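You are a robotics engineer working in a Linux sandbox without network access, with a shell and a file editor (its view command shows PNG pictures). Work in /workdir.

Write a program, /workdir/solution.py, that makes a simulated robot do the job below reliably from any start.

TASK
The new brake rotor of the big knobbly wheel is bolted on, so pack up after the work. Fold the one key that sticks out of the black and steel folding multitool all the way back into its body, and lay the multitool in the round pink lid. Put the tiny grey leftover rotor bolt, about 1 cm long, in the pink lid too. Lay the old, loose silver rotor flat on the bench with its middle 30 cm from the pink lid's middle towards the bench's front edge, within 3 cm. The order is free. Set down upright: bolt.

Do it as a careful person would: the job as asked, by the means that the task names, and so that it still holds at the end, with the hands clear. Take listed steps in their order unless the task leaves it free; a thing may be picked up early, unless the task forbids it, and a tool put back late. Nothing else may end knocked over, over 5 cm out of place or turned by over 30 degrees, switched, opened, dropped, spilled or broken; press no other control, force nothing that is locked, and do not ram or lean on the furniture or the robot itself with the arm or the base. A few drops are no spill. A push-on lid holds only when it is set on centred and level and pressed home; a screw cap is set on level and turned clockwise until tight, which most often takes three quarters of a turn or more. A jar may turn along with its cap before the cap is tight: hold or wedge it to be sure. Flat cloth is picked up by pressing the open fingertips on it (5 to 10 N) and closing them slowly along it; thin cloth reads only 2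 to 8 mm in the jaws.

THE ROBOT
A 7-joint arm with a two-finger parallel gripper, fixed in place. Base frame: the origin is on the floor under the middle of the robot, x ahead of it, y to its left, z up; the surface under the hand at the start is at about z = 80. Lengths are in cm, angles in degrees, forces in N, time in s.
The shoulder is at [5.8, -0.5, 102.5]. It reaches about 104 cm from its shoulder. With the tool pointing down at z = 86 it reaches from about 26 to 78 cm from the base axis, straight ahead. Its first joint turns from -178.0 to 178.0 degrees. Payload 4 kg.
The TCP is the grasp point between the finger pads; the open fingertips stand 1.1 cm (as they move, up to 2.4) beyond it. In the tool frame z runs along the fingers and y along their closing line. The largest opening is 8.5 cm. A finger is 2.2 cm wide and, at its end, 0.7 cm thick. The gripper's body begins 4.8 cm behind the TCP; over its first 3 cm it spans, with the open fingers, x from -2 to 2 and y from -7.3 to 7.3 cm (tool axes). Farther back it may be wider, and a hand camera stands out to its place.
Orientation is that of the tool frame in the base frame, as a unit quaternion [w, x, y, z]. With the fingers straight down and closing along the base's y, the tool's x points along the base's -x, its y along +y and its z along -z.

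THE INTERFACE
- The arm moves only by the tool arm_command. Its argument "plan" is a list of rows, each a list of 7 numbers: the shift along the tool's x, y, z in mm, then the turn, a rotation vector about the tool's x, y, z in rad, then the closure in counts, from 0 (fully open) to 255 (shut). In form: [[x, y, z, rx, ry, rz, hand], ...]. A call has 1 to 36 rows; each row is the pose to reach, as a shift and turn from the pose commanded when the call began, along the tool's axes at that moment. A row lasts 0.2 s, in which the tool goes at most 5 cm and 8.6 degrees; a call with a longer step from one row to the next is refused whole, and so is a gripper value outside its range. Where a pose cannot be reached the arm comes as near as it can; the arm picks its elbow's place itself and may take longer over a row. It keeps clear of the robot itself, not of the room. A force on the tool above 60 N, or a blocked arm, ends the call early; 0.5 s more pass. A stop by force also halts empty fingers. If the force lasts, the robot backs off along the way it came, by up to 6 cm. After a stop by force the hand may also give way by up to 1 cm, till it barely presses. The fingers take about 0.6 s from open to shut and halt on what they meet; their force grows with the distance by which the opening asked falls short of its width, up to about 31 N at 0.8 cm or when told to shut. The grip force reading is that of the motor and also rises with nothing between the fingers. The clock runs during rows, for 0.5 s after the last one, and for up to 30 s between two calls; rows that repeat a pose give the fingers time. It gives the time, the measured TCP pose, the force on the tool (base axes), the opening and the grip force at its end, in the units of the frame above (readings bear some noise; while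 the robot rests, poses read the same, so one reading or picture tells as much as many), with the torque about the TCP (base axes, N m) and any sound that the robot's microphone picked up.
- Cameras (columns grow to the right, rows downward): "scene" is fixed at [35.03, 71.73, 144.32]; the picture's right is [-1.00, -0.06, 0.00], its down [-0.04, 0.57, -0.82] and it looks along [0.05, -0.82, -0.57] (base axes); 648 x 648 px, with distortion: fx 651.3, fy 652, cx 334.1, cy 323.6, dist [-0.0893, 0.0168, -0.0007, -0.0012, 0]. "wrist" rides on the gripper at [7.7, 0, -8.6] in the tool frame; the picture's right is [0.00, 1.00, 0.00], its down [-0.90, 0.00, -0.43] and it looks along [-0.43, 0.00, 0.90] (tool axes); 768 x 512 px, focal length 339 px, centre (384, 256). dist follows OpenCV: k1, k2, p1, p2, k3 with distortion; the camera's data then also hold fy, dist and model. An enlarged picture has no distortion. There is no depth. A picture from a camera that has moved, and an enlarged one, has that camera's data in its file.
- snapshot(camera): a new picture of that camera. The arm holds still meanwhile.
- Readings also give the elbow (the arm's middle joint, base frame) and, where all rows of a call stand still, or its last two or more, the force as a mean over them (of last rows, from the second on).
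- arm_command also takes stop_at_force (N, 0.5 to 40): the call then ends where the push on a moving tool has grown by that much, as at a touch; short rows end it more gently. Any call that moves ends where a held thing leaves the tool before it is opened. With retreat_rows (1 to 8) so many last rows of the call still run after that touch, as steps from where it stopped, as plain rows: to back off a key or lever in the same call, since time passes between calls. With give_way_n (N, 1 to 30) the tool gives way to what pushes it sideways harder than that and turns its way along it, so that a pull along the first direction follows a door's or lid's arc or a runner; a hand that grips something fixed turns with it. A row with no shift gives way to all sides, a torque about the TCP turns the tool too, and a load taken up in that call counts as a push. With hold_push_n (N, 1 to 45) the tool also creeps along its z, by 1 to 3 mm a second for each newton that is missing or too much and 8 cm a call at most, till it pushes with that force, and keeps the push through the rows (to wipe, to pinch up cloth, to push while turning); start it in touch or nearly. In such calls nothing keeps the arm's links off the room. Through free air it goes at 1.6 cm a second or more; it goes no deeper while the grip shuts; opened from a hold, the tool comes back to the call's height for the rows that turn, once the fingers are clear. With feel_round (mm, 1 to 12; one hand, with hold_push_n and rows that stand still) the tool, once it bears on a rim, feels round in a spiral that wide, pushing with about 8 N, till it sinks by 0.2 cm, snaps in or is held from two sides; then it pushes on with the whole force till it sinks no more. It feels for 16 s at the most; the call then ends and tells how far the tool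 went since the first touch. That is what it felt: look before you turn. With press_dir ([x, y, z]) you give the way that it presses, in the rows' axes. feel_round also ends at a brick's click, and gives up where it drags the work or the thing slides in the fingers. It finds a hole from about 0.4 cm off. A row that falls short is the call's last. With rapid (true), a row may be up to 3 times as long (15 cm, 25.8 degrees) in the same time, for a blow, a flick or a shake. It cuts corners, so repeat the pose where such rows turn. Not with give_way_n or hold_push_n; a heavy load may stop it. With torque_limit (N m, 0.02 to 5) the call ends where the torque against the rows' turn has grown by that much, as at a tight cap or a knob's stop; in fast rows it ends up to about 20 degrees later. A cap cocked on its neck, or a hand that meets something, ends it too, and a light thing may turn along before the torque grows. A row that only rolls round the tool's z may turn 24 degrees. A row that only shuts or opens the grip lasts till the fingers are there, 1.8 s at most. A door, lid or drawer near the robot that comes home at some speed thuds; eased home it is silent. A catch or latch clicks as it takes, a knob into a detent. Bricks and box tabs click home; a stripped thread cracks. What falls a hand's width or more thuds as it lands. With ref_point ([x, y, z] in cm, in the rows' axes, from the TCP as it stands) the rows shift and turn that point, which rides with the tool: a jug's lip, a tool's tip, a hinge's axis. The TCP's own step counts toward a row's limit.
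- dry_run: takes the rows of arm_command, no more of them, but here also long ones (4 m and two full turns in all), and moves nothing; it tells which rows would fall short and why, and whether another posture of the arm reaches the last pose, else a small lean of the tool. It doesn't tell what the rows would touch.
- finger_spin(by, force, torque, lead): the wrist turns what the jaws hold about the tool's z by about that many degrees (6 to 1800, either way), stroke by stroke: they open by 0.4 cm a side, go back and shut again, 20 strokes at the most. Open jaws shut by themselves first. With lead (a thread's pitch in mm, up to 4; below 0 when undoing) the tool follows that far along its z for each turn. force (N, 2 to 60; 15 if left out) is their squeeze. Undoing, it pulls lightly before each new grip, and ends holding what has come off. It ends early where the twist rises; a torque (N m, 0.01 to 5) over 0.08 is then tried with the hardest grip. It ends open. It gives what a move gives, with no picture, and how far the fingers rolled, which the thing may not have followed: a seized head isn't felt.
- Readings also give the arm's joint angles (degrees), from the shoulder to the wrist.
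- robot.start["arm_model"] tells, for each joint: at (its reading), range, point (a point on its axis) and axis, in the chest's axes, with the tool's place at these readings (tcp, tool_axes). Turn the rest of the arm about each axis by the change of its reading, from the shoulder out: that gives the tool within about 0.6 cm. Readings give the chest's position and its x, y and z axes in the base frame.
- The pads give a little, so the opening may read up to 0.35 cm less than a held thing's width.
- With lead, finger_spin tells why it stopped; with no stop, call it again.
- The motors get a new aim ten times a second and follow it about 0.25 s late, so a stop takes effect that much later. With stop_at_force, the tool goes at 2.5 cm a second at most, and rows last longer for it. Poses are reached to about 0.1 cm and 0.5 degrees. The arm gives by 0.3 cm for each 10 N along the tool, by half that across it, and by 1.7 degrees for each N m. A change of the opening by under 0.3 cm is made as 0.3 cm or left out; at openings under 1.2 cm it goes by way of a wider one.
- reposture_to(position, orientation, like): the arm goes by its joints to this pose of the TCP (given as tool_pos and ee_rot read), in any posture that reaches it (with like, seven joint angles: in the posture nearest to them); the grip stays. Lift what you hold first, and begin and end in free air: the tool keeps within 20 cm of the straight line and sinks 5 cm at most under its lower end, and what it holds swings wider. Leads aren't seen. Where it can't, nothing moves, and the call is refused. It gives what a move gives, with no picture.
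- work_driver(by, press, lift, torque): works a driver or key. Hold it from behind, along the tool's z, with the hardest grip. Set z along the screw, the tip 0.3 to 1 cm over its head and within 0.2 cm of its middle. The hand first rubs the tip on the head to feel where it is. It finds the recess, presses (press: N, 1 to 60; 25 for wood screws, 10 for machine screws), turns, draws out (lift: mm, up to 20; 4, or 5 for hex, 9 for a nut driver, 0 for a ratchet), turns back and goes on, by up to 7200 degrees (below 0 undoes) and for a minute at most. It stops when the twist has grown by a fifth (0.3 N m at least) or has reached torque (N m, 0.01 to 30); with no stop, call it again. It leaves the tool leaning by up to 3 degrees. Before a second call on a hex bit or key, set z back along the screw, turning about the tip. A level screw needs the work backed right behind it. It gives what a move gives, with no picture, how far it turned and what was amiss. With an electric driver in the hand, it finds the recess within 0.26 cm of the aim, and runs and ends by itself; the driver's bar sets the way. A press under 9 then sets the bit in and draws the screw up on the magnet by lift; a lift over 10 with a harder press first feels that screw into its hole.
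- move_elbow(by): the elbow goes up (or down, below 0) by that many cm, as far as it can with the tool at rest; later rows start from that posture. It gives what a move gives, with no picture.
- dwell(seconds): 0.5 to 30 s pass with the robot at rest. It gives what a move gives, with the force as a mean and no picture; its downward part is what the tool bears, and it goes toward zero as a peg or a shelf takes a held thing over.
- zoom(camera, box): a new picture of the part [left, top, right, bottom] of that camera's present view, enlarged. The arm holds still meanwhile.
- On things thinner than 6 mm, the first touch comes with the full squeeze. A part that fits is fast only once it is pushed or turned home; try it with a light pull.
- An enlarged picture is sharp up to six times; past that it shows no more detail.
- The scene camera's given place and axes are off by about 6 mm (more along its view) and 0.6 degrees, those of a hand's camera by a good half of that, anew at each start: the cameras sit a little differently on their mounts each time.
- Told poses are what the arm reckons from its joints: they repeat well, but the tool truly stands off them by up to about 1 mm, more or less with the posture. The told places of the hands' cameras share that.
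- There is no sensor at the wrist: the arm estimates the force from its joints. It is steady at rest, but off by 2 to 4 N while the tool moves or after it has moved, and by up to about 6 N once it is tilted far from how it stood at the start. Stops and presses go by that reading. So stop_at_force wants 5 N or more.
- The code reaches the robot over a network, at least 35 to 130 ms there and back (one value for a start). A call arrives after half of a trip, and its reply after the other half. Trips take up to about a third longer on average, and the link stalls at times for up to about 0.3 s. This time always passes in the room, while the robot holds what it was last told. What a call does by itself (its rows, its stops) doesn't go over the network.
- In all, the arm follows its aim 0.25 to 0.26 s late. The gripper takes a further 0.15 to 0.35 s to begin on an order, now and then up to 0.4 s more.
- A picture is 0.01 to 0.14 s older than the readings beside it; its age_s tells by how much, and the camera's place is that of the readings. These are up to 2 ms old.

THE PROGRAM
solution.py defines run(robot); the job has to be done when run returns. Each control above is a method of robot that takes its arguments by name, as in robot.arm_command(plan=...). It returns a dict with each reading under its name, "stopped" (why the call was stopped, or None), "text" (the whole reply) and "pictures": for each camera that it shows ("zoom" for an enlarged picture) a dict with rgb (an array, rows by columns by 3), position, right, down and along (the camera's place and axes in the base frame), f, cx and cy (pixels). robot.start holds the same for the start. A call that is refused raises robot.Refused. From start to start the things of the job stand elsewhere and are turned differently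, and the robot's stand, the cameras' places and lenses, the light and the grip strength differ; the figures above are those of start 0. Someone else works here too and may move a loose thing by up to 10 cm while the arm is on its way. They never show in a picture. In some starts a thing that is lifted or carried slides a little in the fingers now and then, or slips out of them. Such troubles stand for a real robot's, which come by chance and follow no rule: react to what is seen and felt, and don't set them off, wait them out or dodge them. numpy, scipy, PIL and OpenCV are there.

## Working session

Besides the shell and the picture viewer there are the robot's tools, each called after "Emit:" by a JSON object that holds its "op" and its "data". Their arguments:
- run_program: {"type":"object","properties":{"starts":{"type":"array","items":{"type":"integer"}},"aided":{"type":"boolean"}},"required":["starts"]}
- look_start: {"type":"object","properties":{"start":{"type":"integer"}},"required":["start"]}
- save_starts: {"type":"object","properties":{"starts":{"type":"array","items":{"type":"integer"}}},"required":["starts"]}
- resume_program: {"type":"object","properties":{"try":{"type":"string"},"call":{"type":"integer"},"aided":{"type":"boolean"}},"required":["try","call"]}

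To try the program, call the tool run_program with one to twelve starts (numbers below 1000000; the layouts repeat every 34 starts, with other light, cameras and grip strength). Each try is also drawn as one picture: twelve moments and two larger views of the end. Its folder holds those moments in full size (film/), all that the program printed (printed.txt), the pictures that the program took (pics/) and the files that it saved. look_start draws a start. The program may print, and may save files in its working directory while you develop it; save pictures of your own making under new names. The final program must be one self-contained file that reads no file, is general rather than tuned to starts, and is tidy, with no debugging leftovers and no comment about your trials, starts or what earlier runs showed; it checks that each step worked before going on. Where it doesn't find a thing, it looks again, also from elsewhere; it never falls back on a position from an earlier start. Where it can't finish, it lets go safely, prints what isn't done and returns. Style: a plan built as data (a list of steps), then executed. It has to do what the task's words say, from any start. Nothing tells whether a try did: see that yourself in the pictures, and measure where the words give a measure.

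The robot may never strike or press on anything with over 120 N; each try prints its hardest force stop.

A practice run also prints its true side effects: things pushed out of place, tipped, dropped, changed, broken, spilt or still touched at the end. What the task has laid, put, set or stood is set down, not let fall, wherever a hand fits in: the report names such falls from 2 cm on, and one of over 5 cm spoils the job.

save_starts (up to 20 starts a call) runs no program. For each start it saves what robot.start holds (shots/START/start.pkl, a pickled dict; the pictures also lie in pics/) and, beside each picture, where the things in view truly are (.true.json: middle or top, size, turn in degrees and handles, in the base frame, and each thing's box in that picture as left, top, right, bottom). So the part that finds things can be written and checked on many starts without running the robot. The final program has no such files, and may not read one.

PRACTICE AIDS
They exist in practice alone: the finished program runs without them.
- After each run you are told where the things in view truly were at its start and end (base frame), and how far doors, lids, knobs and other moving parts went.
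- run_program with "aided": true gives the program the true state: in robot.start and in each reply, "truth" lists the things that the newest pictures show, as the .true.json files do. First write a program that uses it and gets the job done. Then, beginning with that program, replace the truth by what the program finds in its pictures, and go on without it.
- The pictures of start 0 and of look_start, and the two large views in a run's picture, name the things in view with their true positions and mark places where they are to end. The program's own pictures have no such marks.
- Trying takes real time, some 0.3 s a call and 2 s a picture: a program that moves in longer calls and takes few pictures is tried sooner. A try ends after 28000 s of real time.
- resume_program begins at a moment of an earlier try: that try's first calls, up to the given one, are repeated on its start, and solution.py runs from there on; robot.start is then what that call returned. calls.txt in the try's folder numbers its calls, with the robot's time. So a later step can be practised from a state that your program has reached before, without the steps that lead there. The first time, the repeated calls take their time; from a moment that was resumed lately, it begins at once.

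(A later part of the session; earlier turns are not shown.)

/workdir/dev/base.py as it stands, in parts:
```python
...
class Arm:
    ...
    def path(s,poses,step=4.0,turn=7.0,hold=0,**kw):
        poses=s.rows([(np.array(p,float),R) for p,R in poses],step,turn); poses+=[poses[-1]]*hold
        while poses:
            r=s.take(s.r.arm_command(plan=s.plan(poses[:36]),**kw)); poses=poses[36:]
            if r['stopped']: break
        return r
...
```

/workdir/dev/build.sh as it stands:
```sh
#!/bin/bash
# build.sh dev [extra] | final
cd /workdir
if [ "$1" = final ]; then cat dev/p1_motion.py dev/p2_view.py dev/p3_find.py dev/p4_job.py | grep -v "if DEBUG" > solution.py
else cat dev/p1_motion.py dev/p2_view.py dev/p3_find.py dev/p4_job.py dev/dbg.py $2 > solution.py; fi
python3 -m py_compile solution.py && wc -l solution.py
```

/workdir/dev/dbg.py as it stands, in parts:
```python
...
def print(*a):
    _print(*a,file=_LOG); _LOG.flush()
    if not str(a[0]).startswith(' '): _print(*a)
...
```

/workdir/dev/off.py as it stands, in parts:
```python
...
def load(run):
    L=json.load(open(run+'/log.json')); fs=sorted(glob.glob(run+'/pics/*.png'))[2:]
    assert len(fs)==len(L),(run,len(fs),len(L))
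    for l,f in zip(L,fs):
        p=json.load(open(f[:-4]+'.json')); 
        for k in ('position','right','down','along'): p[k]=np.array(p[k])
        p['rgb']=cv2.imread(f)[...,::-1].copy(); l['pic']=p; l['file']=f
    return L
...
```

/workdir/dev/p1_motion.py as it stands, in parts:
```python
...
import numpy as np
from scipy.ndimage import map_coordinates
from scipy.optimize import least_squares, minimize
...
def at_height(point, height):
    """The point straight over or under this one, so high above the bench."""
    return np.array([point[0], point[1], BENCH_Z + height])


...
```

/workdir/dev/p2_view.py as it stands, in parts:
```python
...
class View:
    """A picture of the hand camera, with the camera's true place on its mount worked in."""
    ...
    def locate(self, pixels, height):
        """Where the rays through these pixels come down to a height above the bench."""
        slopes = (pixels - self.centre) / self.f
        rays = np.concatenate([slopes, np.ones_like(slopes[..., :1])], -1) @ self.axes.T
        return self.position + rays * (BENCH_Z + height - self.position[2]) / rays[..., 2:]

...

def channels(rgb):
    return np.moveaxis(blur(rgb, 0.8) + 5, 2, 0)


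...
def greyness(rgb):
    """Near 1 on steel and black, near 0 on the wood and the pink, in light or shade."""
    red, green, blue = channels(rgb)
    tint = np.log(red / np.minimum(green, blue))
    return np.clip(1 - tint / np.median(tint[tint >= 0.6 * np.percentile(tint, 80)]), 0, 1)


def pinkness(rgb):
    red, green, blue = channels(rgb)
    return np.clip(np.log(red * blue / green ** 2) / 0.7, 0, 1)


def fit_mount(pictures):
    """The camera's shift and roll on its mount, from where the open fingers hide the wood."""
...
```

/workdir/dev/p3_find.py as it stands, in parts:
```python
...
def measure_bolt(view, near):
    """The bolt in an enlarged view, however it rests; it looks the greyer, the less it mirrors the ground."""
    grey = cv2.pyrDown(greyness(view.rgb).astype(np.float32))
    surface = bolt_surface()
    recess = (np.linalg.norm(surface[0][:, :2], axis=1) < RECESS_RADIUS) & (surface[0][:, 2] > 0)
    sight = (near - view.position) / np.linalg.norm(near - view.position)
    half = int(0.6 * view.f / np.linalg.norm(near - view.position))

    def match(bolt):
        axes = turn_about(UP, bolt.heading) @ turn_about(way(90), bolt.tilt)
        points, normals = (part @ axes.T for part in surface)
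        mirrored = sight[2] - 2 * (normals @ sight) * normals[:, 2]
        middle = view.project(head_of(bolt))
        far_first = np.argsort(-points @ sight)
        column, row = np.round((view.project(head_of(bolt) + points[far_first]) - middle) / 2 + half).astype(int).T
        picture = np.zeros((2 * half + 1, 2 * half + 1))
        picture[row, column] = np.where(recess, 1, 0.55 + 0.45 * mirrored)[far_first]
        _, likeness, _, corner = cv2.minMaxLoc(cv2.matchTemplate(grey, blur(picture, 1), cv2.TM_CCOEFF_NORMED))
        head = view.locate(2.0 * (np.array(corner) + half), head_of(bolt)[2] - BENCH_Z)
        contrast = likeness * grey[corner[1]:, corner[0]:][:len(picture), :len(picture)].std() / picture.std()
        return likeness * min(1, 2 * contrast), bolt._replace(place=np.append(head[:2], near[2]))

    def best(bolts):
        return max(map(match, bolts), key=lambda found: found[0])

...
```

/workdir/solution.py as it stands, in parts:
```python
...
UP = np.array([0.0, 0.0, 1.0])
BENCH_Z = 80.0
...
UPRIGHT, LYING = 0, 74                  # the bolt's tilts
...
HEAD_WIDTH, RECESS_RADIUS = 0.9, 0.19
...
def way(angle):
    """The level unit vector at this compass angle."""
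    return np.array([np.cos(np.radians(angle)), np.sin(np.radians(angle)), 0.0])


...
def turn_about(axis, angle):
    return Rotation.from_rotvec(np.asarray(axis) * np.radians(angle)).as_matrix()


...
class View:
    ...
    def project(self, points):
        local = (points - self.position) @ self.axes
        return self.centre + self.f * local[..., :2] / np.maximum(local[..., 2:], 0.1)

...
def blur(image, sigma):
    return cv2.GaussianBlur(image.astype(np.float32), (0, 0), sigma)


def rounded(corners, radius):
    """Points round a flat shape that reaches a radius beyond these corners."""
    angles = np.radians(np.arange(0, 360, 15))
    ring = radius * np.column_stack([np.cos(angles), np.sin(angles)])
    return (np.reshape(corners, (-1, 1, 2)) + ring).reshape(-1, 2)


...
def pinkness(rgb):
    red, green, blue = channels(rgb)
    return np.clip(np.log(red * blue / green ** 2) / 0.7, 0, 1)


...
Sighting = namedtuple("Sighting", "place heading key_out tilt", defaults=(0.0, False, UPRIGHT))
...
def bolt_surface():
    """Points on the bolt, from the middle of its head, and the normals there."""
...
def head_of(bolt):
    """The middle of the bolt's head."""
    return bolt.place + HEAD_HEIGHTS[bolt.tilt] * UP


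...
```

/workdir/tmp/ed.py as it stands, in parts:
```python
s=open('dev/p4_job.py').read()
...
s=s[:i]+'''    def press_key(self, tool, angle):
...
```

View /workdir/tmp/rec41.png

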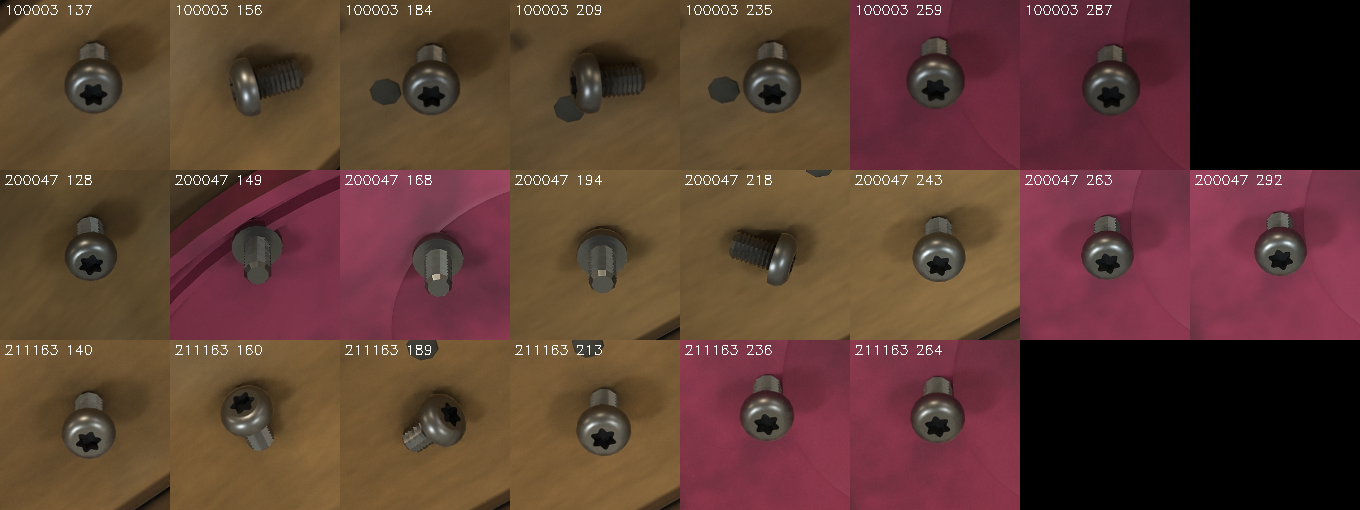

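```bash
cd /workdir && cat tmp/bolts.py; ls runs/041_start100003/pics | grep png | tr '\n' ' '; cat runs/041_start100003/pics/184_zoom.json | head -c 900; echo; sed -n 150,200p runs/041_start100003/calls.txt | awk '{printf "%s:%s:%s ",$1,$2,$4}'
```

```text
import sys,glob,json,re,numpy as np,cv2
sys.path.insert(0,'.'); import solution as S
for d in sys.argv[1:]:
    out=[]
    for f in sorted(glob.glob(d+'/pics/*zoom.png'),key=lambda f:int(re.findall(r'(\d+)_zoom',f)[0])):
        p=json.load(open(f[:-4]+'.json'))
        for k in ('position','right','down','along'): p[k]=np.array(p[k])
        p['rgb']=cv2.imread(f)[...,::-1].copy(); v=S.View(p,np.zeros(4)); b=S.measure_bolt(v,S.at_height(v.locate(v.size/2,0.7),0))
        out.append(f[-12:-9]+':'+(str(b.place[:2].round(1).tolist())+('L' if b.tilt else 'U') if b else '-'))
    print(d[5:],' '.join(out))
000_scene.png 000_wrist.png 005_wrist.png 007_wrist.png 010_wrist.png 012_wrist.png 014_wrist.png 016_wrist.png 019_wrist.png 042_wrist.png 044_wrist.png 057_wrist.png 059_wrist.png 072_wrist.png 074_wrist.png 086_wrist.png 088_wrist.png 103_wrist.png 106_wrist.png 108_wrist.png 129_wrist.png 132_wrist.png 134_wrist.png 136_wrist.png 137_zoom.png 151_wrist.png 153_wrist.png 155_wrist.png 156_zoom.png 181_wrist.png 183_wrist.png 184_zoom.png 206_wrist.png 208_wrist.png 209_zoom.png 232_wrist.png 234_wrist.png 235_zoom.png 256_wrist.png 258_wrist.png 259_zoom.png 261_wrist.png 263_wrist.png 274_wrist.png 276_wrist.png 278_wrist.png 280_wrist.png 282_wrist.png 284_wrist.png 286_wrist.png 287_zoom.png 289_wrist.png 291_wrist.png {"position": [40.93, 18.4, 96.88], "right": [-0.1643, 0.9864, -0.0032], "down": [0.6278, 0.1071, 0.7709], "along": [0.7608, 0.1246, -0.6369], "f": 2020.8, "cx": 372.1, "cy": 821.6, "age_s": 0.044}
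150:280.4:snapshot 151:282.6:arm_command 152:282.6:snapshot 153:282.8:zoom 154:285.9:arm_command 155:287.4:arm_command 156:290.6:arm_command 157:291.3:arm_command 158:296.1:arm_command 159:296.8:arm_command 160:297.6:arm_command 161:298.9:arm_command 162:300.9:arm_command 163:302.2:arm_command 164:305.0:arm_command 165:306.7:arm_command 166:311.9:arm_command 167:313.9:arm_command 168:315.2:arm_command 169:317.0:arm_command 170:318.5:arm_command 171:323.1:arm_command 172:324.8:arm_command 173:324.9:snapshot 174:327.1:arm_command 175:327.1:snapshot 176:327.2:zoom 177:335.3:arm_command 178:336.7:arm_command 179:338.6:arm_command 180:341.8:arm_command 181:346.7:arm_command 182:349.6:arm_command 183:350.3:arm_command 184:351.9:arm_command 185:353.8:arm_command 186:359.6:arm_command 187:362.3:arm_command 188:364.1:arm_command 189:369.5:arm_command 190:372.2:arm_command 191:373.6:arm_command 192:375.4:arm_command 193:376.9:arm_command 194:382.9:arm_command 195:384.4:arm_command 196:384.5:snapshot 197:386.6:arm_command 198:386.7:snapshot 199:386.8:zoom 200:388.1:arm_command 
```

```bash
cd /workdir && cat > tmp/replay41.py <<'E'
import sys,json,numpy as np,cv2
sys.path.insert(0,'.'); import solution as S
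d='runs/041_start100003/pics/'
def pic(n):
    p=json.load(open(d+n+'.json'))
    for k in ('position','right','down','along'): p[k]=np.array(p[k])
    p['rgb']=cv2.imread(d+n+'.png')[...,::-1].copy(); return p
mount=S.fit_mount([pic(f'{n:03d}_wrist') for n in (7,10,12,14,16)]); print(mount)
for n in ('137','156','184','209','235'):
    v=S.View(pic(n+'_zoom'),mount); near=S.at_height(v.locate(v.size/2,0.7),0)
    print(n,S.measure_bolt(v,near))
E
python3 tmp/replay41.py
python3 - <<'E'
import cv2,numpy as np
d='/workdir/runs/041_start100003/pics/'
ims=[cv2.resize(cv2.imread(d+n+'.png'),(576,384)) for n in ('181_wrist','183_wrist','206_wrist','208_wrist')]
cv2.imwrite('/workdir/tmp/w41.png',np.vstack([np.hstack(ims[:2]),np.hstack(ims[2:])]))
E
```

```text
[-0.0080184   0.12399625  1.26402147 -0.40420745]
137 Sighting(place=array([55.18745765, 14.94273815, 80.        ]), heading=0.0, key_out=False, tilt=0)
156 Sighting(place=array([57.16158211,  7.06488227, 80.        ]), heading=np.int64(272), key_out=False, tilt=74)
184 Sighting(place=array([52.75488632, 20.47753017, 80.        ]), heading=np.int64(116), key_out=False, tilt=74)
209 Sighting(place=array([52.56883992, 19.99928798, 80.        ]), heading=np.int64(277), key_out=False, tilt=74)
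235 Sighting(place=array([52.5246655 , 20.44165698, 80.        ]), heading=0.0, key_out=False, tilt=0)
```

View /workdir/tmp/w41.png

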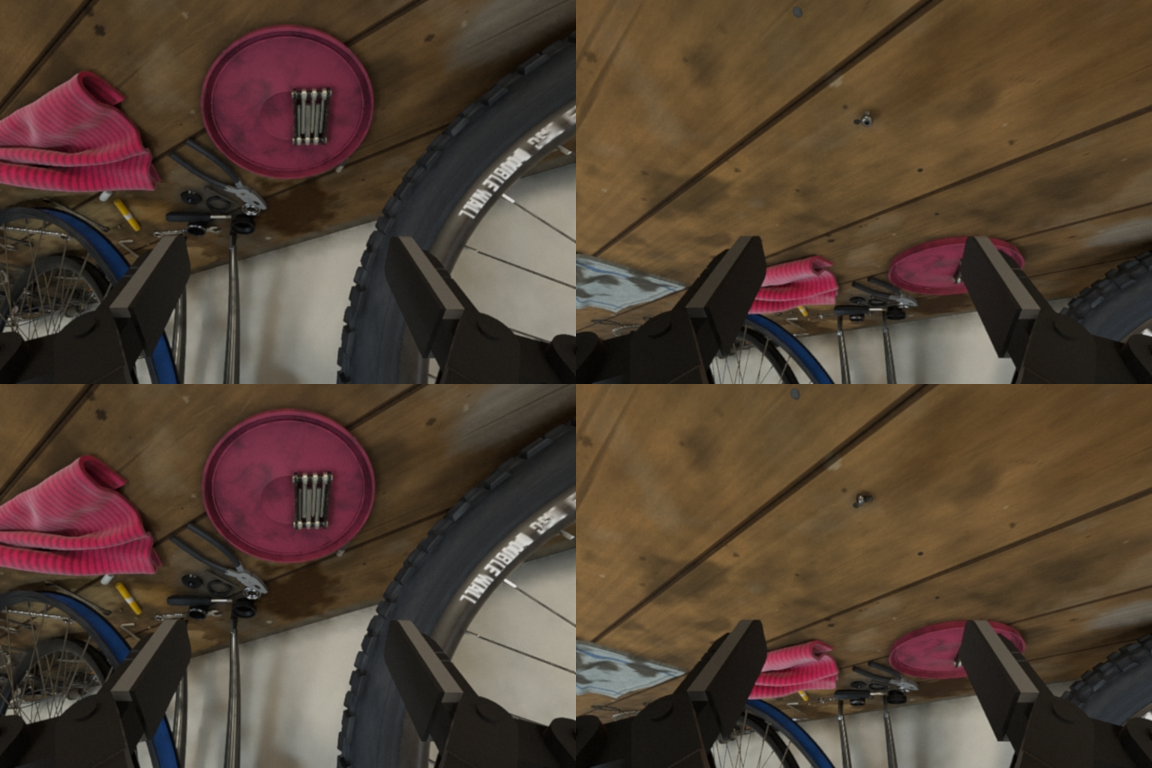

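```bash
cd /workdir && ls runs | sed 's/_start.*//' | uniq -c | tr '\n' ' '; echo; ls runs/*/pics/*_zoom.png | wc -l; ls runs/*/pics/*_zoom.png | sed 's/runs\///; s/_start.*//' | uniq -c | tr '\n' ' '; echo; ls tmp | tr '\n' ' ' | head -c 2500
python3 - <<'E'
import cv2,numpy as np,sys
sys.path.insert(0,'/workdir'); import solution as S
fs=['runs/041_start100003/pics/184_zoom.png','runs/041_start100003/pics/209_zoom.png','runs/041_start100003/pics/287_zoom.png','runs/041_start200047/pics/194_zoom.png','runs/041_start211163/pics/160_zoom.png','runs/041_start211163/pics/189_zoom.png','runs/041_start133351/pics/181_zoom.png']
rows=[[],[],[]]
for f in fs:
    im=cv2.imread(f)[...,::-1].copy();h,w=im.shape[:2]
    g=S.greyness(im); lum=S.channels(im).mean(0); dark=np.clip(1-lum/(0.6*np.median(lum)),0,1)
    for r,a in zip(rows,(im[...,::-1],np.dstack([g*255]*3),np.dstack([dark*255]*3))):
        r.append(cv2.resize(a[h//2-130:h//2+130,w//2-130:w//2+130].astype(np.uint8),(180,180)))
cv2.imwrite('tmp/dark41.png',np.vstack([np.hstack(r) for r in rows]))
E
```

```text
      1 003       1 004       1 005       1 006       1 007       1 008       1 009       1 010       1 011       4 012       1 013       1 014       2 015       2 016       2 017       4 018       1 019       1 020       1 021       1 022       1 023       1 024       1 025       1 026       6 027       1 028      12 029       1 030       1 031       1 032       1 033      12 034      12 035      12 036      12 037       4 038      12 039       6 040      12 041 
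628
      6 003       3 004       5 005       6 006      12 007       1 009       2 010       4 011      11 012       3 013       3 014      19 018       9 020       1 021      41 023      40 025      25 026      20 027      99 029       7 031      14 032       7 033      42 034      43 035      57 036      49 037       8 038      43 039      48 041 
bolts.py ed.py end_bolts41.png fp.txt l1.py l2.py l3.py l4.py l5.py l6.py l7.py l8.py m.png marg.py marg2.py meas41.py old_bolt.py press.py rec41.png replay41.py rot.py t1.py t2.py t3.py t4.py t5.py w41.png zooms.pkl 
```

View /workdir/tmp/dark41.png

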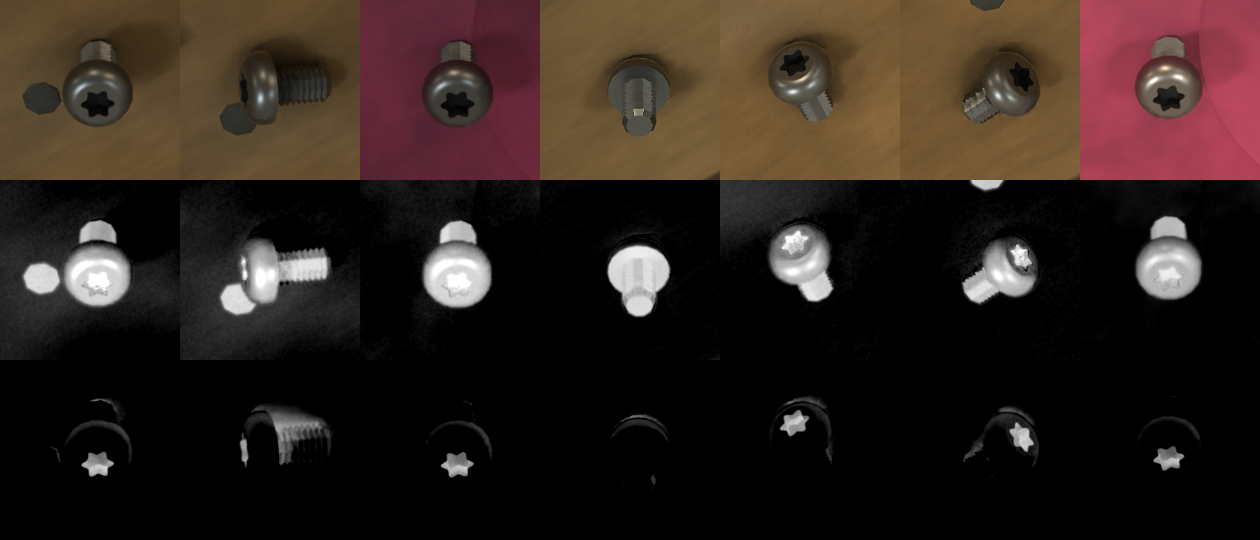

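```bash
cd /workdir && cat > tmp/spots.py <<'E'
import sys,glob,json,pickle,numpy as np,cv2
sys.path.insert(0,'.'); import solution as S
from solution import *
from multiprocessing import Pool
cv2.setNumThreads(1)
KS=(0,1.0,1.5,2.2)
SURF=bolt_surface()
def multi(view,near):
    g=greyness(view.rgb).astype(np.float32); lum=channels(view.rgb).mean(0)
    dark=np.clip(1-lum/(0.5*np.median(lum)),0,1)
    ims={k:cv2.pyrDown((g+k*dark).astype(np.float32)) for k in KS}
    recess=(np.linalg.norm(SURF[0][:,:2],axis=1)<RECESS_RADIUS)&(SURF[0][:,2]>0)
    sight=(near-view.position)/np.linalg.norm(near-view.position)
    half=int(0.6*view.f/np.linalg.norm(near-view.position))
    cache={}
    def tmpl(b):
        key=(b.heading%360,b.tilt)
        if key not in cache:
            axes=turn_about(UP,b.heading)@turn_about(way(90),b.tilt)
            points,normals=(p@axes.T for p in SURF)
            mir=sight[2]-2*(normals@sight)*normals[:,2]
            mid=view.project(head_of(b)); ff=np.argsort(-points@sight)
            c,r=np.round((view.project(head_of(b)+points[ff])-mid)/2+half).astype(int).T
            p=np.zeros((2*half+1,)*2);q=p.copy()
            p[r,c]=np.where(recess,1,0.55+0.45*mir)[ff];q[r,c]=recess[ff]
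            cache[key]=p,q
        return cache[key]
    out={}
    for k,grey in ims.items():
        def match(b):
            p,q=tmpl(b._replace(place=near)); picture=p+0.5*k*q
            _,l,_,corner=cv2.minMaxLoc(cv2.matchTemplate(grey,blur(picture,1),cv2.TM_CCOEFF_NORMED))
            head=view.locate(2.0*(np.array(corner)+half),head_of(b)[2]-BENCH_Z)
            con=l*grey[corner[1]:,corner[0]:][:len(picture),:len(picture)].std()/picture.std()
            return l*min(1,2*con),b._replace(place=np.append(head[:2],near[2]))
        best=lambda bs:max(map(match,bs),key=lambda f:f[0])
        u=match(Sighting(near)); l=best([Sighting(near,a,tilt=LYING) for a in range(0,360,15)])
        lk,b=max(u,l,key=lambda f:f[0])
        if b.tilt: lk,b=best([b._replace(heading=b.heading+t) for t in np.arange(-10,11,2)])
        out[k]=(lk,b.tilt,float(b.heading),b.place[:2],u[0]-l[0])
    return out
def load(f):
    p=json.load(open(f[:-4]+'.json'))
    for k in ('position','right','down','along'): p[k]=np.array(p[k])
    p['rgb']=cv2.imread(f)[...,::-1].copy(); return p
def work(f):
    p=load(f); v=View(p,np.zeros(4)); near=at_height(v.locate(v.size/2,0.7),0)
    if not 12<np.linalg.norm(near-v.position)<26 or v.f<1800: return f,None,[]
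    try: clean=multi(v,near)
    except Exception as e: return f,None,[]
    spots=[]
    if clean[0][0]>0.85 and pinkness(p['rgb']).mean()<0.3:
        rng=np.random.default_rng(abs(hash(f))%2**31); g=greyness(p['rgb'])
        for _ in range(3):
            c=at_height(clean[0][3],0)+rng.uniform(0.4,1.1)*way(rng.uniform(0,360))
            ring=np.c_[rounded(c[:2],rng.uniform(0.2,0.32)),np.full(24,BENCH_Z)]
            m=cv2.fillConvexPoly(np.zeros(g.shape,np.uint8),v.project(ring).astype(np.int32),1)
            bolt=cv2.dilate((g>0.3).astype(np.uint8),np.ones((3,3)))
            m=blur(m*(1-bolt),1)[...,None]
            col=np.median(p['rgb'])*0.75*np.array([1.03,1.0,0.88])
            q=dict(p,rgb=(p['rgb']*(1-m)+col*m).astype(np.uint8))
            spots.append(multi(View(q,np.zeros(4)),near))
    return f,clean,spots
if __name__=='__main__':
    fs=[f for f in sorted(glob.glob('runs/*/pics/*_zoom.png')) if int(f[5:8])>=18]
    with Pool(2) as P: r=P.map(work,fs,chunksize=4)
    pickle.dump(r,open('tmp/spots.pkl','wb'))
E
OMP_NUM_THREADS=1 OPENBLAS_NUM_THREADS=1 timeout 570 python3 tmp/spots.py; ls -la tmp/spots.pkl
```

```text
-rw-r--r-- 1 agent agent 467279 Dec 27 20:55 tmp/spots.pkl
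```

```bash
cd /workdir && cat > tmp/spots2.py <<'E'
import pickle,numpy as np
r=[x for x in pickle.load(open('tmp/spots.pkl','rb')) if x[1]]
print(len(r))
w=lambda a:abs((a+180)%360-180)
for k in r[0][1]:
    pos=[x for x in r if x[1][0][0]>0.8]; neg=[x for x in r if x[1][0][0]<=0.8]
    lk=np.array([x[1][k][0] for x in pos])
    diff=[x for x in pos if x[1][k][1]!=x[1][0][1] or w(x[1][k][2]-x[1][0][2])>12]
    shift=np.array([np.linalg.norm(x[1][k][3]-x[1][0][3]) for x in pos if not any(x is d for d in diff)])
    sp=[(x[1][k],s[k]) for x in r for s in x[2]]
    wrong=sum(c[1]!=s[1] or w(c[2]-s[2])>15 for c,s in sp); low=sum(s[0]<0.8 for c,s in sp); low7=sum(s[0]<0.72 for c,s in sp)
    mu=[x[1][k][4] for x in pos if x[1][k][1]==0]; ml=[-x[1][k][4] for x in pos if x[1][k][1]]
    print(f'k={k} pos {len(pos)} like min {lk.min():.2f} p5 {np.percentile(lk,5):.2f} | neg {len(neg)} max {max([x[1][k][0] for x in neg],default=0):.2f} | differ {len(diff)} shift max {shift.max():.2f} | spots {len(sp)} wrong {wrong} under.8 {low} under.72 {low7} | margin U min {min(mu):.3f} med {np.median(mu):.3f} L min {min(ml):.3f} med {np.median(ml):.3f}')
    for x in diff[:6]: print('    ',x[0][5:],np.round(x[1][0][:3],2),np.round(x[1][k][:3],2))
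for x in r:
    if '041_start100003/pics/184' in x[0]: print({k:(np.round(v[:3],2).tolist(),round(v[4],3)) for k,v in x[1].items()})
E
python3 tmp/spots2.py
```

```text
571
k=0 pos 529 like min 0.80 p5 0.90 | neg 42 max 0.78 | differ 0 shift max 0.00 | spots 639 wrong 65 under.8 188 under.72 11 | margin U min 0.013 med 0.094 L min 0.044 med 0.178
k=1.0 pos 529 like min 0.76 p5 0.83 | neg 42 max 0.78 | differ 0 shift max 0.05 | spots 639 wrong 32 under.8 160 under.72 10 | margin U min 0.055 med 0.124 L min 0.032 med 0.147
k=1.5 pos 529 like min 0.69 p5 0.80 | neg 42 max 0.78 | differ 2 shift max 0.07 | spots 639 wrong 34 under.8 166 under.72 35 | margin U min 0.046 med 0.141 L min 0.022 med 0.136
     029_start47/pics/541_zoom.png [ 0.96 74.   90.  ] [ 0.86 74.   77.  ]
     037_start34008/pics/160_zoom.png [  0.93  74.   323.  ] [  0.69  74.   291.  ]
k=2.2 pos 529 like min 0.60 p5 0.73 | neg 42 max 0.78 | differ 51 shift max 0.14 | spots 639 wrong 35 under.8 176 under.72 77 | margin U min 0.008 med 0.166 L min 0.012 med 0.151
     029_start47/pics/1001_zoom.png [ 0.95 74.   75.  ] [ 0.76 74.   58.  ]
     029_start47/pics/1027_zoom.png [ 0.95 74.   73.  ] [ 0.76 74.   60.  ]
     029_start47/pics/232_zoom.png [ 0.95 74.   99.  ] [ 0.84 74.   86.  ]
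     029_start47/pics/303_zoom.png [ 0.95 74.   94.  ] [ 0.83 74.   81.  ]
     029_start47/pics/345_zoom.png [ 0.95 74.   94.  ] [ 0.83 74.   79.  ]
     029_start47/pics/358_zoom.png [ 0.95 74.   92.  ] [ 0.83 74.   79.  ]
{0: ([0.81, 0.0, 0.0], 0.013), 1.0: ([0.84, 0.0, 0.0], 0.055), 1.5: ([0.86, 0.0, 0.0], 0.083), 2.2: ([0.87, 0.0, 0.0], 0.122)}
```

```bash
cd /workdir && python3 -c "import cv2;print(cv2.__version__)" && python3 - <<'E'
s=open('tmp/spots.py').read()
s=s.replace("KS=(0,1.0,1.5,2.2)","KS=(0,(1.5,0),(1.5,0.12),(1.5,0.2),(0.8,0.12))")
s=s.replace("ims={k:cv2.pyrDown((g+k*dark).astype(np.float32)) for k in KS}","ims={k:cv2.pyrDown((g*(1+(k[0] if k else 0)*dark)).astype(np.float32)) for k in KS}")
s=s.replace("""picture=p+0.5*k*q
            _,l,_,corner=cv2.minMaxLoc(cv2.matchTemplate(grey,blur(picture,1),cv2.TM_CCOEFF_NORMED))""","""picture=p+0.5*(k[0] if k else 0)*q
            if k and k[1]:
                mask=(cv2.distanceTransform((picture==0).astype(np.uint8),cv2.DIST_L2,3)<k[1]/1.2*half)
                sc=np.nan_to_num(cv2.matchTemplate(grey,blur(picture,1),cv2.TM_CCOEFF_NORMED,mask=mask.astype(np.float32)),nan=0,posinf=0,neginf=0)
            else:
                mask=np.ones(picture.shape,bool); sc=cv2.matchTemplate(grey,blur(picture,1),cv2.TM_CCOEFF_NORMED)
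            _,l,_,corner=cv2.minMaxLoc(sc)""")
s=s.replace("[:len(picture),:len(picture)].std()/picture.std()","[:len(picture),:len(picture)][mask].std()/picture[mask].std()")
s=s.replace("abs(hash(f))%2**31","__import__('zlib').crc32(f.encode())").replace("for _ in range(3):","for _ in range(2):")
open('tmp/spots.py','w').write(s)
E
time OMP_NUM_THREADS=1 OPENBLAS_NUM_THREADS=1 python3 tmp/spots.py; python3 tmp/spots2.py
```

```text
4.12.0
Still running in the background as job /tmp/bash_jobs.1000/cd8138819384 (pid 7674).
```

```bash
cat /tmp/bash_jobs.1000/cd8138819384/stdout /tmp/bash_jobs.1000/cd8138819384/stderr | cut -c1-260
```

```text
4.12.0
571
k=0 pos 529 like min 0.80 p5 0.90 | neg 42 max 0.78 | differ 0 shift max 0.00 | spots 426 wrong 40 under.8 113 under.72 17 | margin U min 0.013 med 0.094 L min 0.044 med 0.178
k=(1.5, 0) pos 529 like min 0.81 p5 0.87 | neg 42 max 0.78 | differ 0 shift max 0.04 | spots 426 wrong 23 under.8 86 under.72 11 | margin U min 0.075 med 0.136 L min 0.027 med 0.190
k=(1.5, 0.12) pos 529 like min 0.77 p5 0.87 | neg 42 max 0.72 | differ 4 shift max 0.08 | spots 426 wrong 5 under.8 32 under.72 3 | margin U min 0.000 med 0.264 L min 0.000 med 0.235
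     032_start47/pics/235_zoom.png [  0.93  74.   193.  ] [0.79 0.   0.  ]
     032_start47/pics/269_zoom.png [  0.94  74.   193.  ] [0.79 0.   0.  ]
     033_start47/pics/380_zoom.png [  0.92  74.   195.  ] [0.77 0.   0.  ]
     041_start200047/pics/168_zoom.png [  0.92  74.   191.  ] [0.78 0.   0.  ]
k=(1.5, 0.2) pos 529 like min 0.79 p5 0.89 | neg 42 max 0.73 | differ 0 shift max 0.08 | spots 426 wrong 6 under.8 36 under.72 3 | margin U min 0.149 med 0.210 L min 0.022 med 0.251
k=(0.8, 0.12) pos 529 like min 0.83 p5 0.86 | neg 42 max 0.72 | differ 0 shift max 0.08 | spots 426 wrong 5 under.8 32 under.72 1 | margin U min 0.167 med 0.219 L min 0.012 med 0.205
{0: ([0.81, 0.0, 0.0], 0.013), (1.5, 0): ([0.85, 0.0, 0.0], 0.075), (1.5, 0.12): ([0.91, 0.0, 0.0], 0.26), (1.5, 0.2): ([0.91, 0.0, 0.0], 0.221), (0.8, 0.12): ([0.9, 0.0, 0.0], 0.223)}

real	11m26.107s
user	22m28.940s
sys	0m4.131s
```

```bash
cd /workdir && cp solution.py dev/final_v2.py && cp dev/p3_find.py dev/p3_find_v2.py && cp dev/p2_view.py dev/p2_view_v2.py && cp dev/p1_motion.py dev/p1_motion_v2.py && python3 - <<'E'
def sub(path,a,b):
    s=open(path).read(); assert s.count(a)==1,(path,a,s.count(a)); open(path,'w').write(s.replace(a,b))
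sub('dev/p1_motion.py','from scipy.ndimage import map_coordinates','from scipy.ndimage import distance_transform_edt, map_coordinates')
sub('dev/p2_view.py','''def channels(rgb):''','''def fit_pattern(image, pattern, band):
    """How well a pattern, with a band round it, fits the image at best, and where; a faint fit counts for less."""
    weights = (distance_transform_edt(pattern == 0) < band).astype(np.float32)
    weights /= weights.sum()
    pattern = blur(pattern, 1)
    pattern -= (weights * pattern).sum()
    variance = (weights * pattern ** 2).sum()
    mean, square, joint = (cv2.matchTemplate(layer, kernel, cv2.TM_CCORR)
                           for layer, kernel in ((image, weights), (image ** 2, weights), (image, weights * pattern)))
    _, likeness, _, corner = cv2.minMaxLoc(joint / np.sqrt(variance * np.maximum(square - mean ** 2, variance / 3)))
    return likeness, np.array(corner) + len(pattern) // 2


def channels(rgb):''')
sub('dev/p2_view.py','''def pinkness(rgb):''','''def blackness(rgb):
    """Above 0 where a picture is less than half as bright as most of it."""
    light = channels(rgb).mean(axis=0)
    return np.clip(1 - 2 * light / np.median(light), 0, 1)


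def pinkness(rgb):''')
sub('dev/p3_find.py','grey = cv2.pyrDown(greyness(view.rgb).astype(np.float32))','marks = cv2.pyrDown((greyness(view.rgb) * (1 + blackness(view.rgb))).astype(np.float32))')
s=open('dev/p3_find.py').read()
a=s.index("        picture[row, column] = np.where(recess"); b=s.index("    def best(bolts):")
print(s[a:b])
s=s[:a]+'''        picture[row, column] = np.where(recess, 1.5, 0.55 + 0.45 * mirrored)[far_first]
        likeness, pixel = fit_pattern(marks, picture, half / 6)
        head = view.locate(2.0 * pixel, head_of(bolt)[2] - BENCH_Z)
        return likeness, bolt._replace(place=np.append(head[:2], near[2]))

'''+s[b:]
open('dev/p3_find.py','w').write(s)
E
dev/build.sh final && grep -n "likeness" solution.py
sed 's/return bolt if likeness > [0-9.]* else None/return likeness, bolt/' solution.py > tmp/newsol.py
cat > tmp/spots3.py <<'E'
import sys,time; sys.path.insert(0,'tmp'); sys.path.insert(0,'.')
import spots,newsol,pickle,glob,numpy as np
from multiprocessing import Pool
old={f:c for f,c,s in pickle.load(open('tmp/spots.pkl','rb'))}
cur=[None]
def multi(v,near):
    lk,b=newsol.measure_bolt(v,near)
    return {0:old[cur[0]][0],'new':(lk,b.tilt,float(b.heading),b.place[:2])}
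spots.multi=multi
def work(f):
    cur[0]=f; return spots.work(f)
if __name__=='__main__':
    with Pool(2) as P: r=P.map(work,[f for f in old if old[f]],chunksize=4)
    pickle.dump(r,open('tmp/spots3.pkl','wb'))
E
time OMP_NUM_THREADS=1 OPENBLAS_NUM_THREADS=1 timeout 570 python3 tmp/spots3.py
```

```text
        picture[row, column] = np.where(recess, 1, 0.55 + 0.45 * mirrored)[far_first]
        _, likeness, _, corner = cv2.minMaxLoc(cv2.matchTemplate(grey, blur(picture, 1), cv2.TM_CCOEFF_NORMED))
        head = view.locate(2.0 * (np.array(corner) + half), head_of(bolt)[2] - BENCH_Z)
        contrast = likeness * grey[corner[1]:, corner[0]:][:len(picture), :len(picture)].std() / picture.std()
        return likeness * min(1, 2 * contrast), bolt._replace(place=np.append(head[:2], near[2]))


984 solution.py
378:    _, likeness, _, corner = cv2.minMaxLoc(joint / np.sqrt(variance * np.maximum(square - mean ** 2, variance / 3)))
379:    return likeness, np.array(corner) + len(pattern) // 2
579:        likeness, pixel = fit_pattern(marks, picture, half / 6)
581:        return likeness, bolt._replace(place=np.append(head[:2], near[2]))
587:    likeness, bolt = best([Sighting(near)] + [Sighting(near, angle, tilt=LYING) for angle in range(0, 360, 15)])
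589:    likeness, bolt = best([bolt._replace(heading=bolt.heading + turn) for turn in turns])
590:    return bolt if likeness > 0.8 else None
real	3m11.222s
user	6m15.813s
sys	0m1.673s
```

```bash
cd /workdir && cat > tmp/spots4.py <<'E'
import pickle,numpy as np,cv2
r=[x for x in pickle.load(open('tmp/spots3.pkl','rb')) if x[1]]
w=lambda a:abs((a+180)%360-180); k='new'
pos=[x for x in r if x[1][0][0]>0.8]; neg=[x for x in r if x[1][0][0]<=0.8]
lk=np.array([x[1][k][0] for x in pos]); print('pos',len(pos),np.sort(lk)[:10].round(2),np.percentile(lk,[5,50]).round(2))
print('neg',len(neg),np.sort([x[1][k][0] for x in neg])[::-1][:12].round(2))
diff=[x for x in pos if x[1][k][1]!=x[1][0][1] or w(x[1][k][2]-x[1][0][2])>8]
for x in diff: print('   ',x[0][5:],np.round(x[1][0][:3],2),np.round(x[1][k][:3],2))
sh=np.array([x[1][k][3]-x[1][0][3] for x in pos]); print('shift',np.percentile(np.linalg.norm(sh,axis=1),[50,95,100]).round(3))
sp=[(x[1][k],s[k]) for x in r for s in x[2]]
for th in (0.8,0.78,0.75):
    print(th,'spots',len(sp),'wrong',sum((c[1]!=s[1] or w(c[2]-s[2])>15) and s[0]>th for c,s in sp),'missed',sum(s[0]<=th for c,s in sp))
print([x[1][k] for x in r if '041_start100003/pics/184' in x[0]])
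t=[]
for x in sorted(neg,key=lambda x:-x[1][k][0])[:7]+sorted(pos,key=lambda x:x[1][k][0])[:7]:
    im=cv2.resize(cv2.imread(x[0])[56:456,184:584],(180,180)); cv2.putText(im,'%.2f %d (%.2f)'%(x[1][k][0],x[1][k][1],x[1][0][0]),(4,14),0,0.5,(255,255,255),1); t.append(im)
cv2.imwrite('tmp/edge_cases.png',np.vstack([np.hstack(t[:7]),np.hstack(t[7:])]))
E
python3 tmp/spots4.py
```

```text
pos 529 [0.83 0.83 0.83 0.84 0.85 0.86 0.86 0.86 0.86 0.86] [0.89 0.91]
neg 42 [0.72 0.71 0.71 0.71 0.71 0.65 0.63 0.63 0.63 0.62 0.61 0.61]
shift [0.    0.024 0.063]
0.8 spots 426 wrong 2 missed 34
0.78 spots 426 wrong 3 missed 16
0.75 spots 426 wrong 5 missed 6
[(0.8975706696510315, 0, 0.0, array([51.94800456, 20.41255541]))]
```

View /workdir/tmp/edge_cases.png

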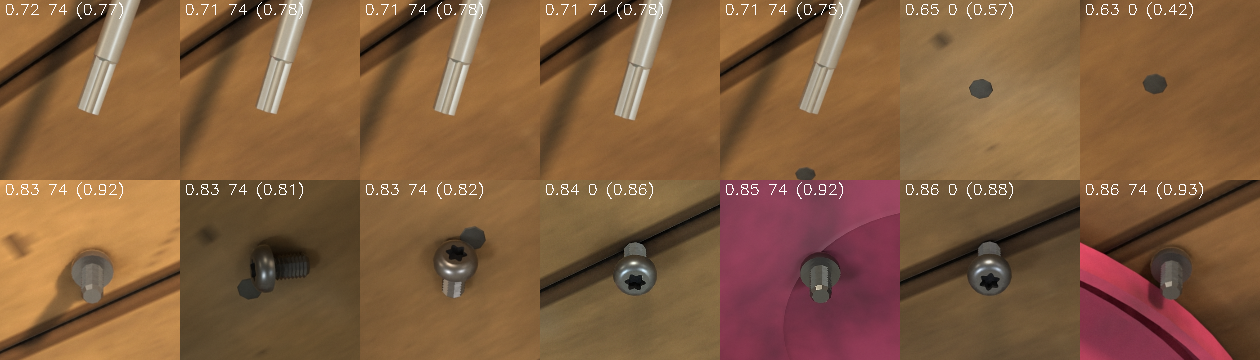

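```bash
cd /workdir && sed -i 's/return bolt if likeness > 0.8 else None/return bolt if likeness > 0.77 else None/' dev/p3_find.py && dev/build.sh final && awk 'length>120' solution.py | wc -l && diff dev/final_v2.py solution.py; python3 -c "
done={s%34 for s in [100003,111119,122235,133351,144467,155583,166699,177815,188931,200047,211163,222279]}
order=[9]+[l for l in range(34) if l not in done]+[l for l in done if l!=9]
print([34*(9000+317*i)+l for i,l in enumerate(order)])"; md5sum solution.py
```

```text
984 solution.py
0
10c10
< from scipy.ndimage import map_coordinates
---
> from scipy.ndimage import distance_transform_edt, map_coordinates
368a369,381
> def fit_pattern(image, pattern, band):
>     """How well a pattern, with a band round it, fits the image at best, and where; a faint fit counts for less."""
>     weights = (distance_transform_edt(pattern == 0) < band).astype(np.float32)
>     weights /= weights.sum()
>     pattern = blur(pattern, 1)
>     pattern -= (weights * pattern).sum()
>     variance = (weights * pattern ** 2).sum()
>     mean, square, joint = (cv2.matchTemplate(layer, kernel, cv2.TM_CCORR)
>                            for layer, kernel in ((image, weights), (image ** 2, weights), (image, weights * pattern)))
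>     _, likeness, _, corner = cv2.minMaxLoc(joint / np.sqrt(variance * np.maximum(square - mean ** 2, variance / 3)))
>     return likeness, np.array(corner) + len(pattern) // 2
> 
> 
385a399,404
> def blackness(rgb):
>     """Above 0 where a picture is less than half as bright as most of it."""
>     light = channels(rgb).mean(axis=0)
>     return np.clip(1 - 2 * light / np.median(light), 0, 1)
> 
> 
545c564
<     grey = cv2.pyrDown(greyness(view.rgb).astype(np.float32))
---
>     marks = cv2.pyrDown((greyness(view.rgb) * (1 + blackness(view.rgb))).astype(np.float32))
559,563c578,581
<         picture[row, column] = np.where(recess, 1, 0.55 + 0.45 * mirrored)[far_first]
<         _, likeness, _, corner = cv2.minMaxLoc(cv2.matchTemplate(grey, blur(picture, 1), cv2.TM_CCOEFF_NORMED))
<         head = view.locate(2.0 * (np.array(corner) + half), head_of(bolt)[2] - BENCH_Z)
<         contrast = likeness * grey[corner[1]:, corner[0]:][:len(picture), :len(picture)].std() / picture.std()
<         return likeness * min(1, 2 * contrast), bolt._replace(place=np.append(head[:2], near[2]))
---
>         picture[row, column] = np.where(recess, 1.5, 0.55 + 0.45 * mirrored)[far_first]
>         likeness, pixel = fit_pattern(marks, picture, half / 6)
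>         head = view.locate(2.0 * pixel, head_of(bolt)[2] - BENCH_Z)
>         return likeness, bolt._replace(place=np.append(head[:2], near[2]))
572c590
<     return bolt if likeness > 0.8 else None
---
>     return bolt if likeness > 0.77 else None
[306009, 316778, 327558, 338338, 349118, 359898, 370678, 381457, 392236, 403015, 413794, 424573, 435352, 446131, 456910, 467689, 478468, 489248, 500028, 510808, 521588, 532368, 543148, 553895, 564705, 575453, 586233, 597013, 607805, 618585, 629365, 640145, 650925, 661705]
7b7d546fa2f2ecf5366803e523a0b52a  solution.py
```

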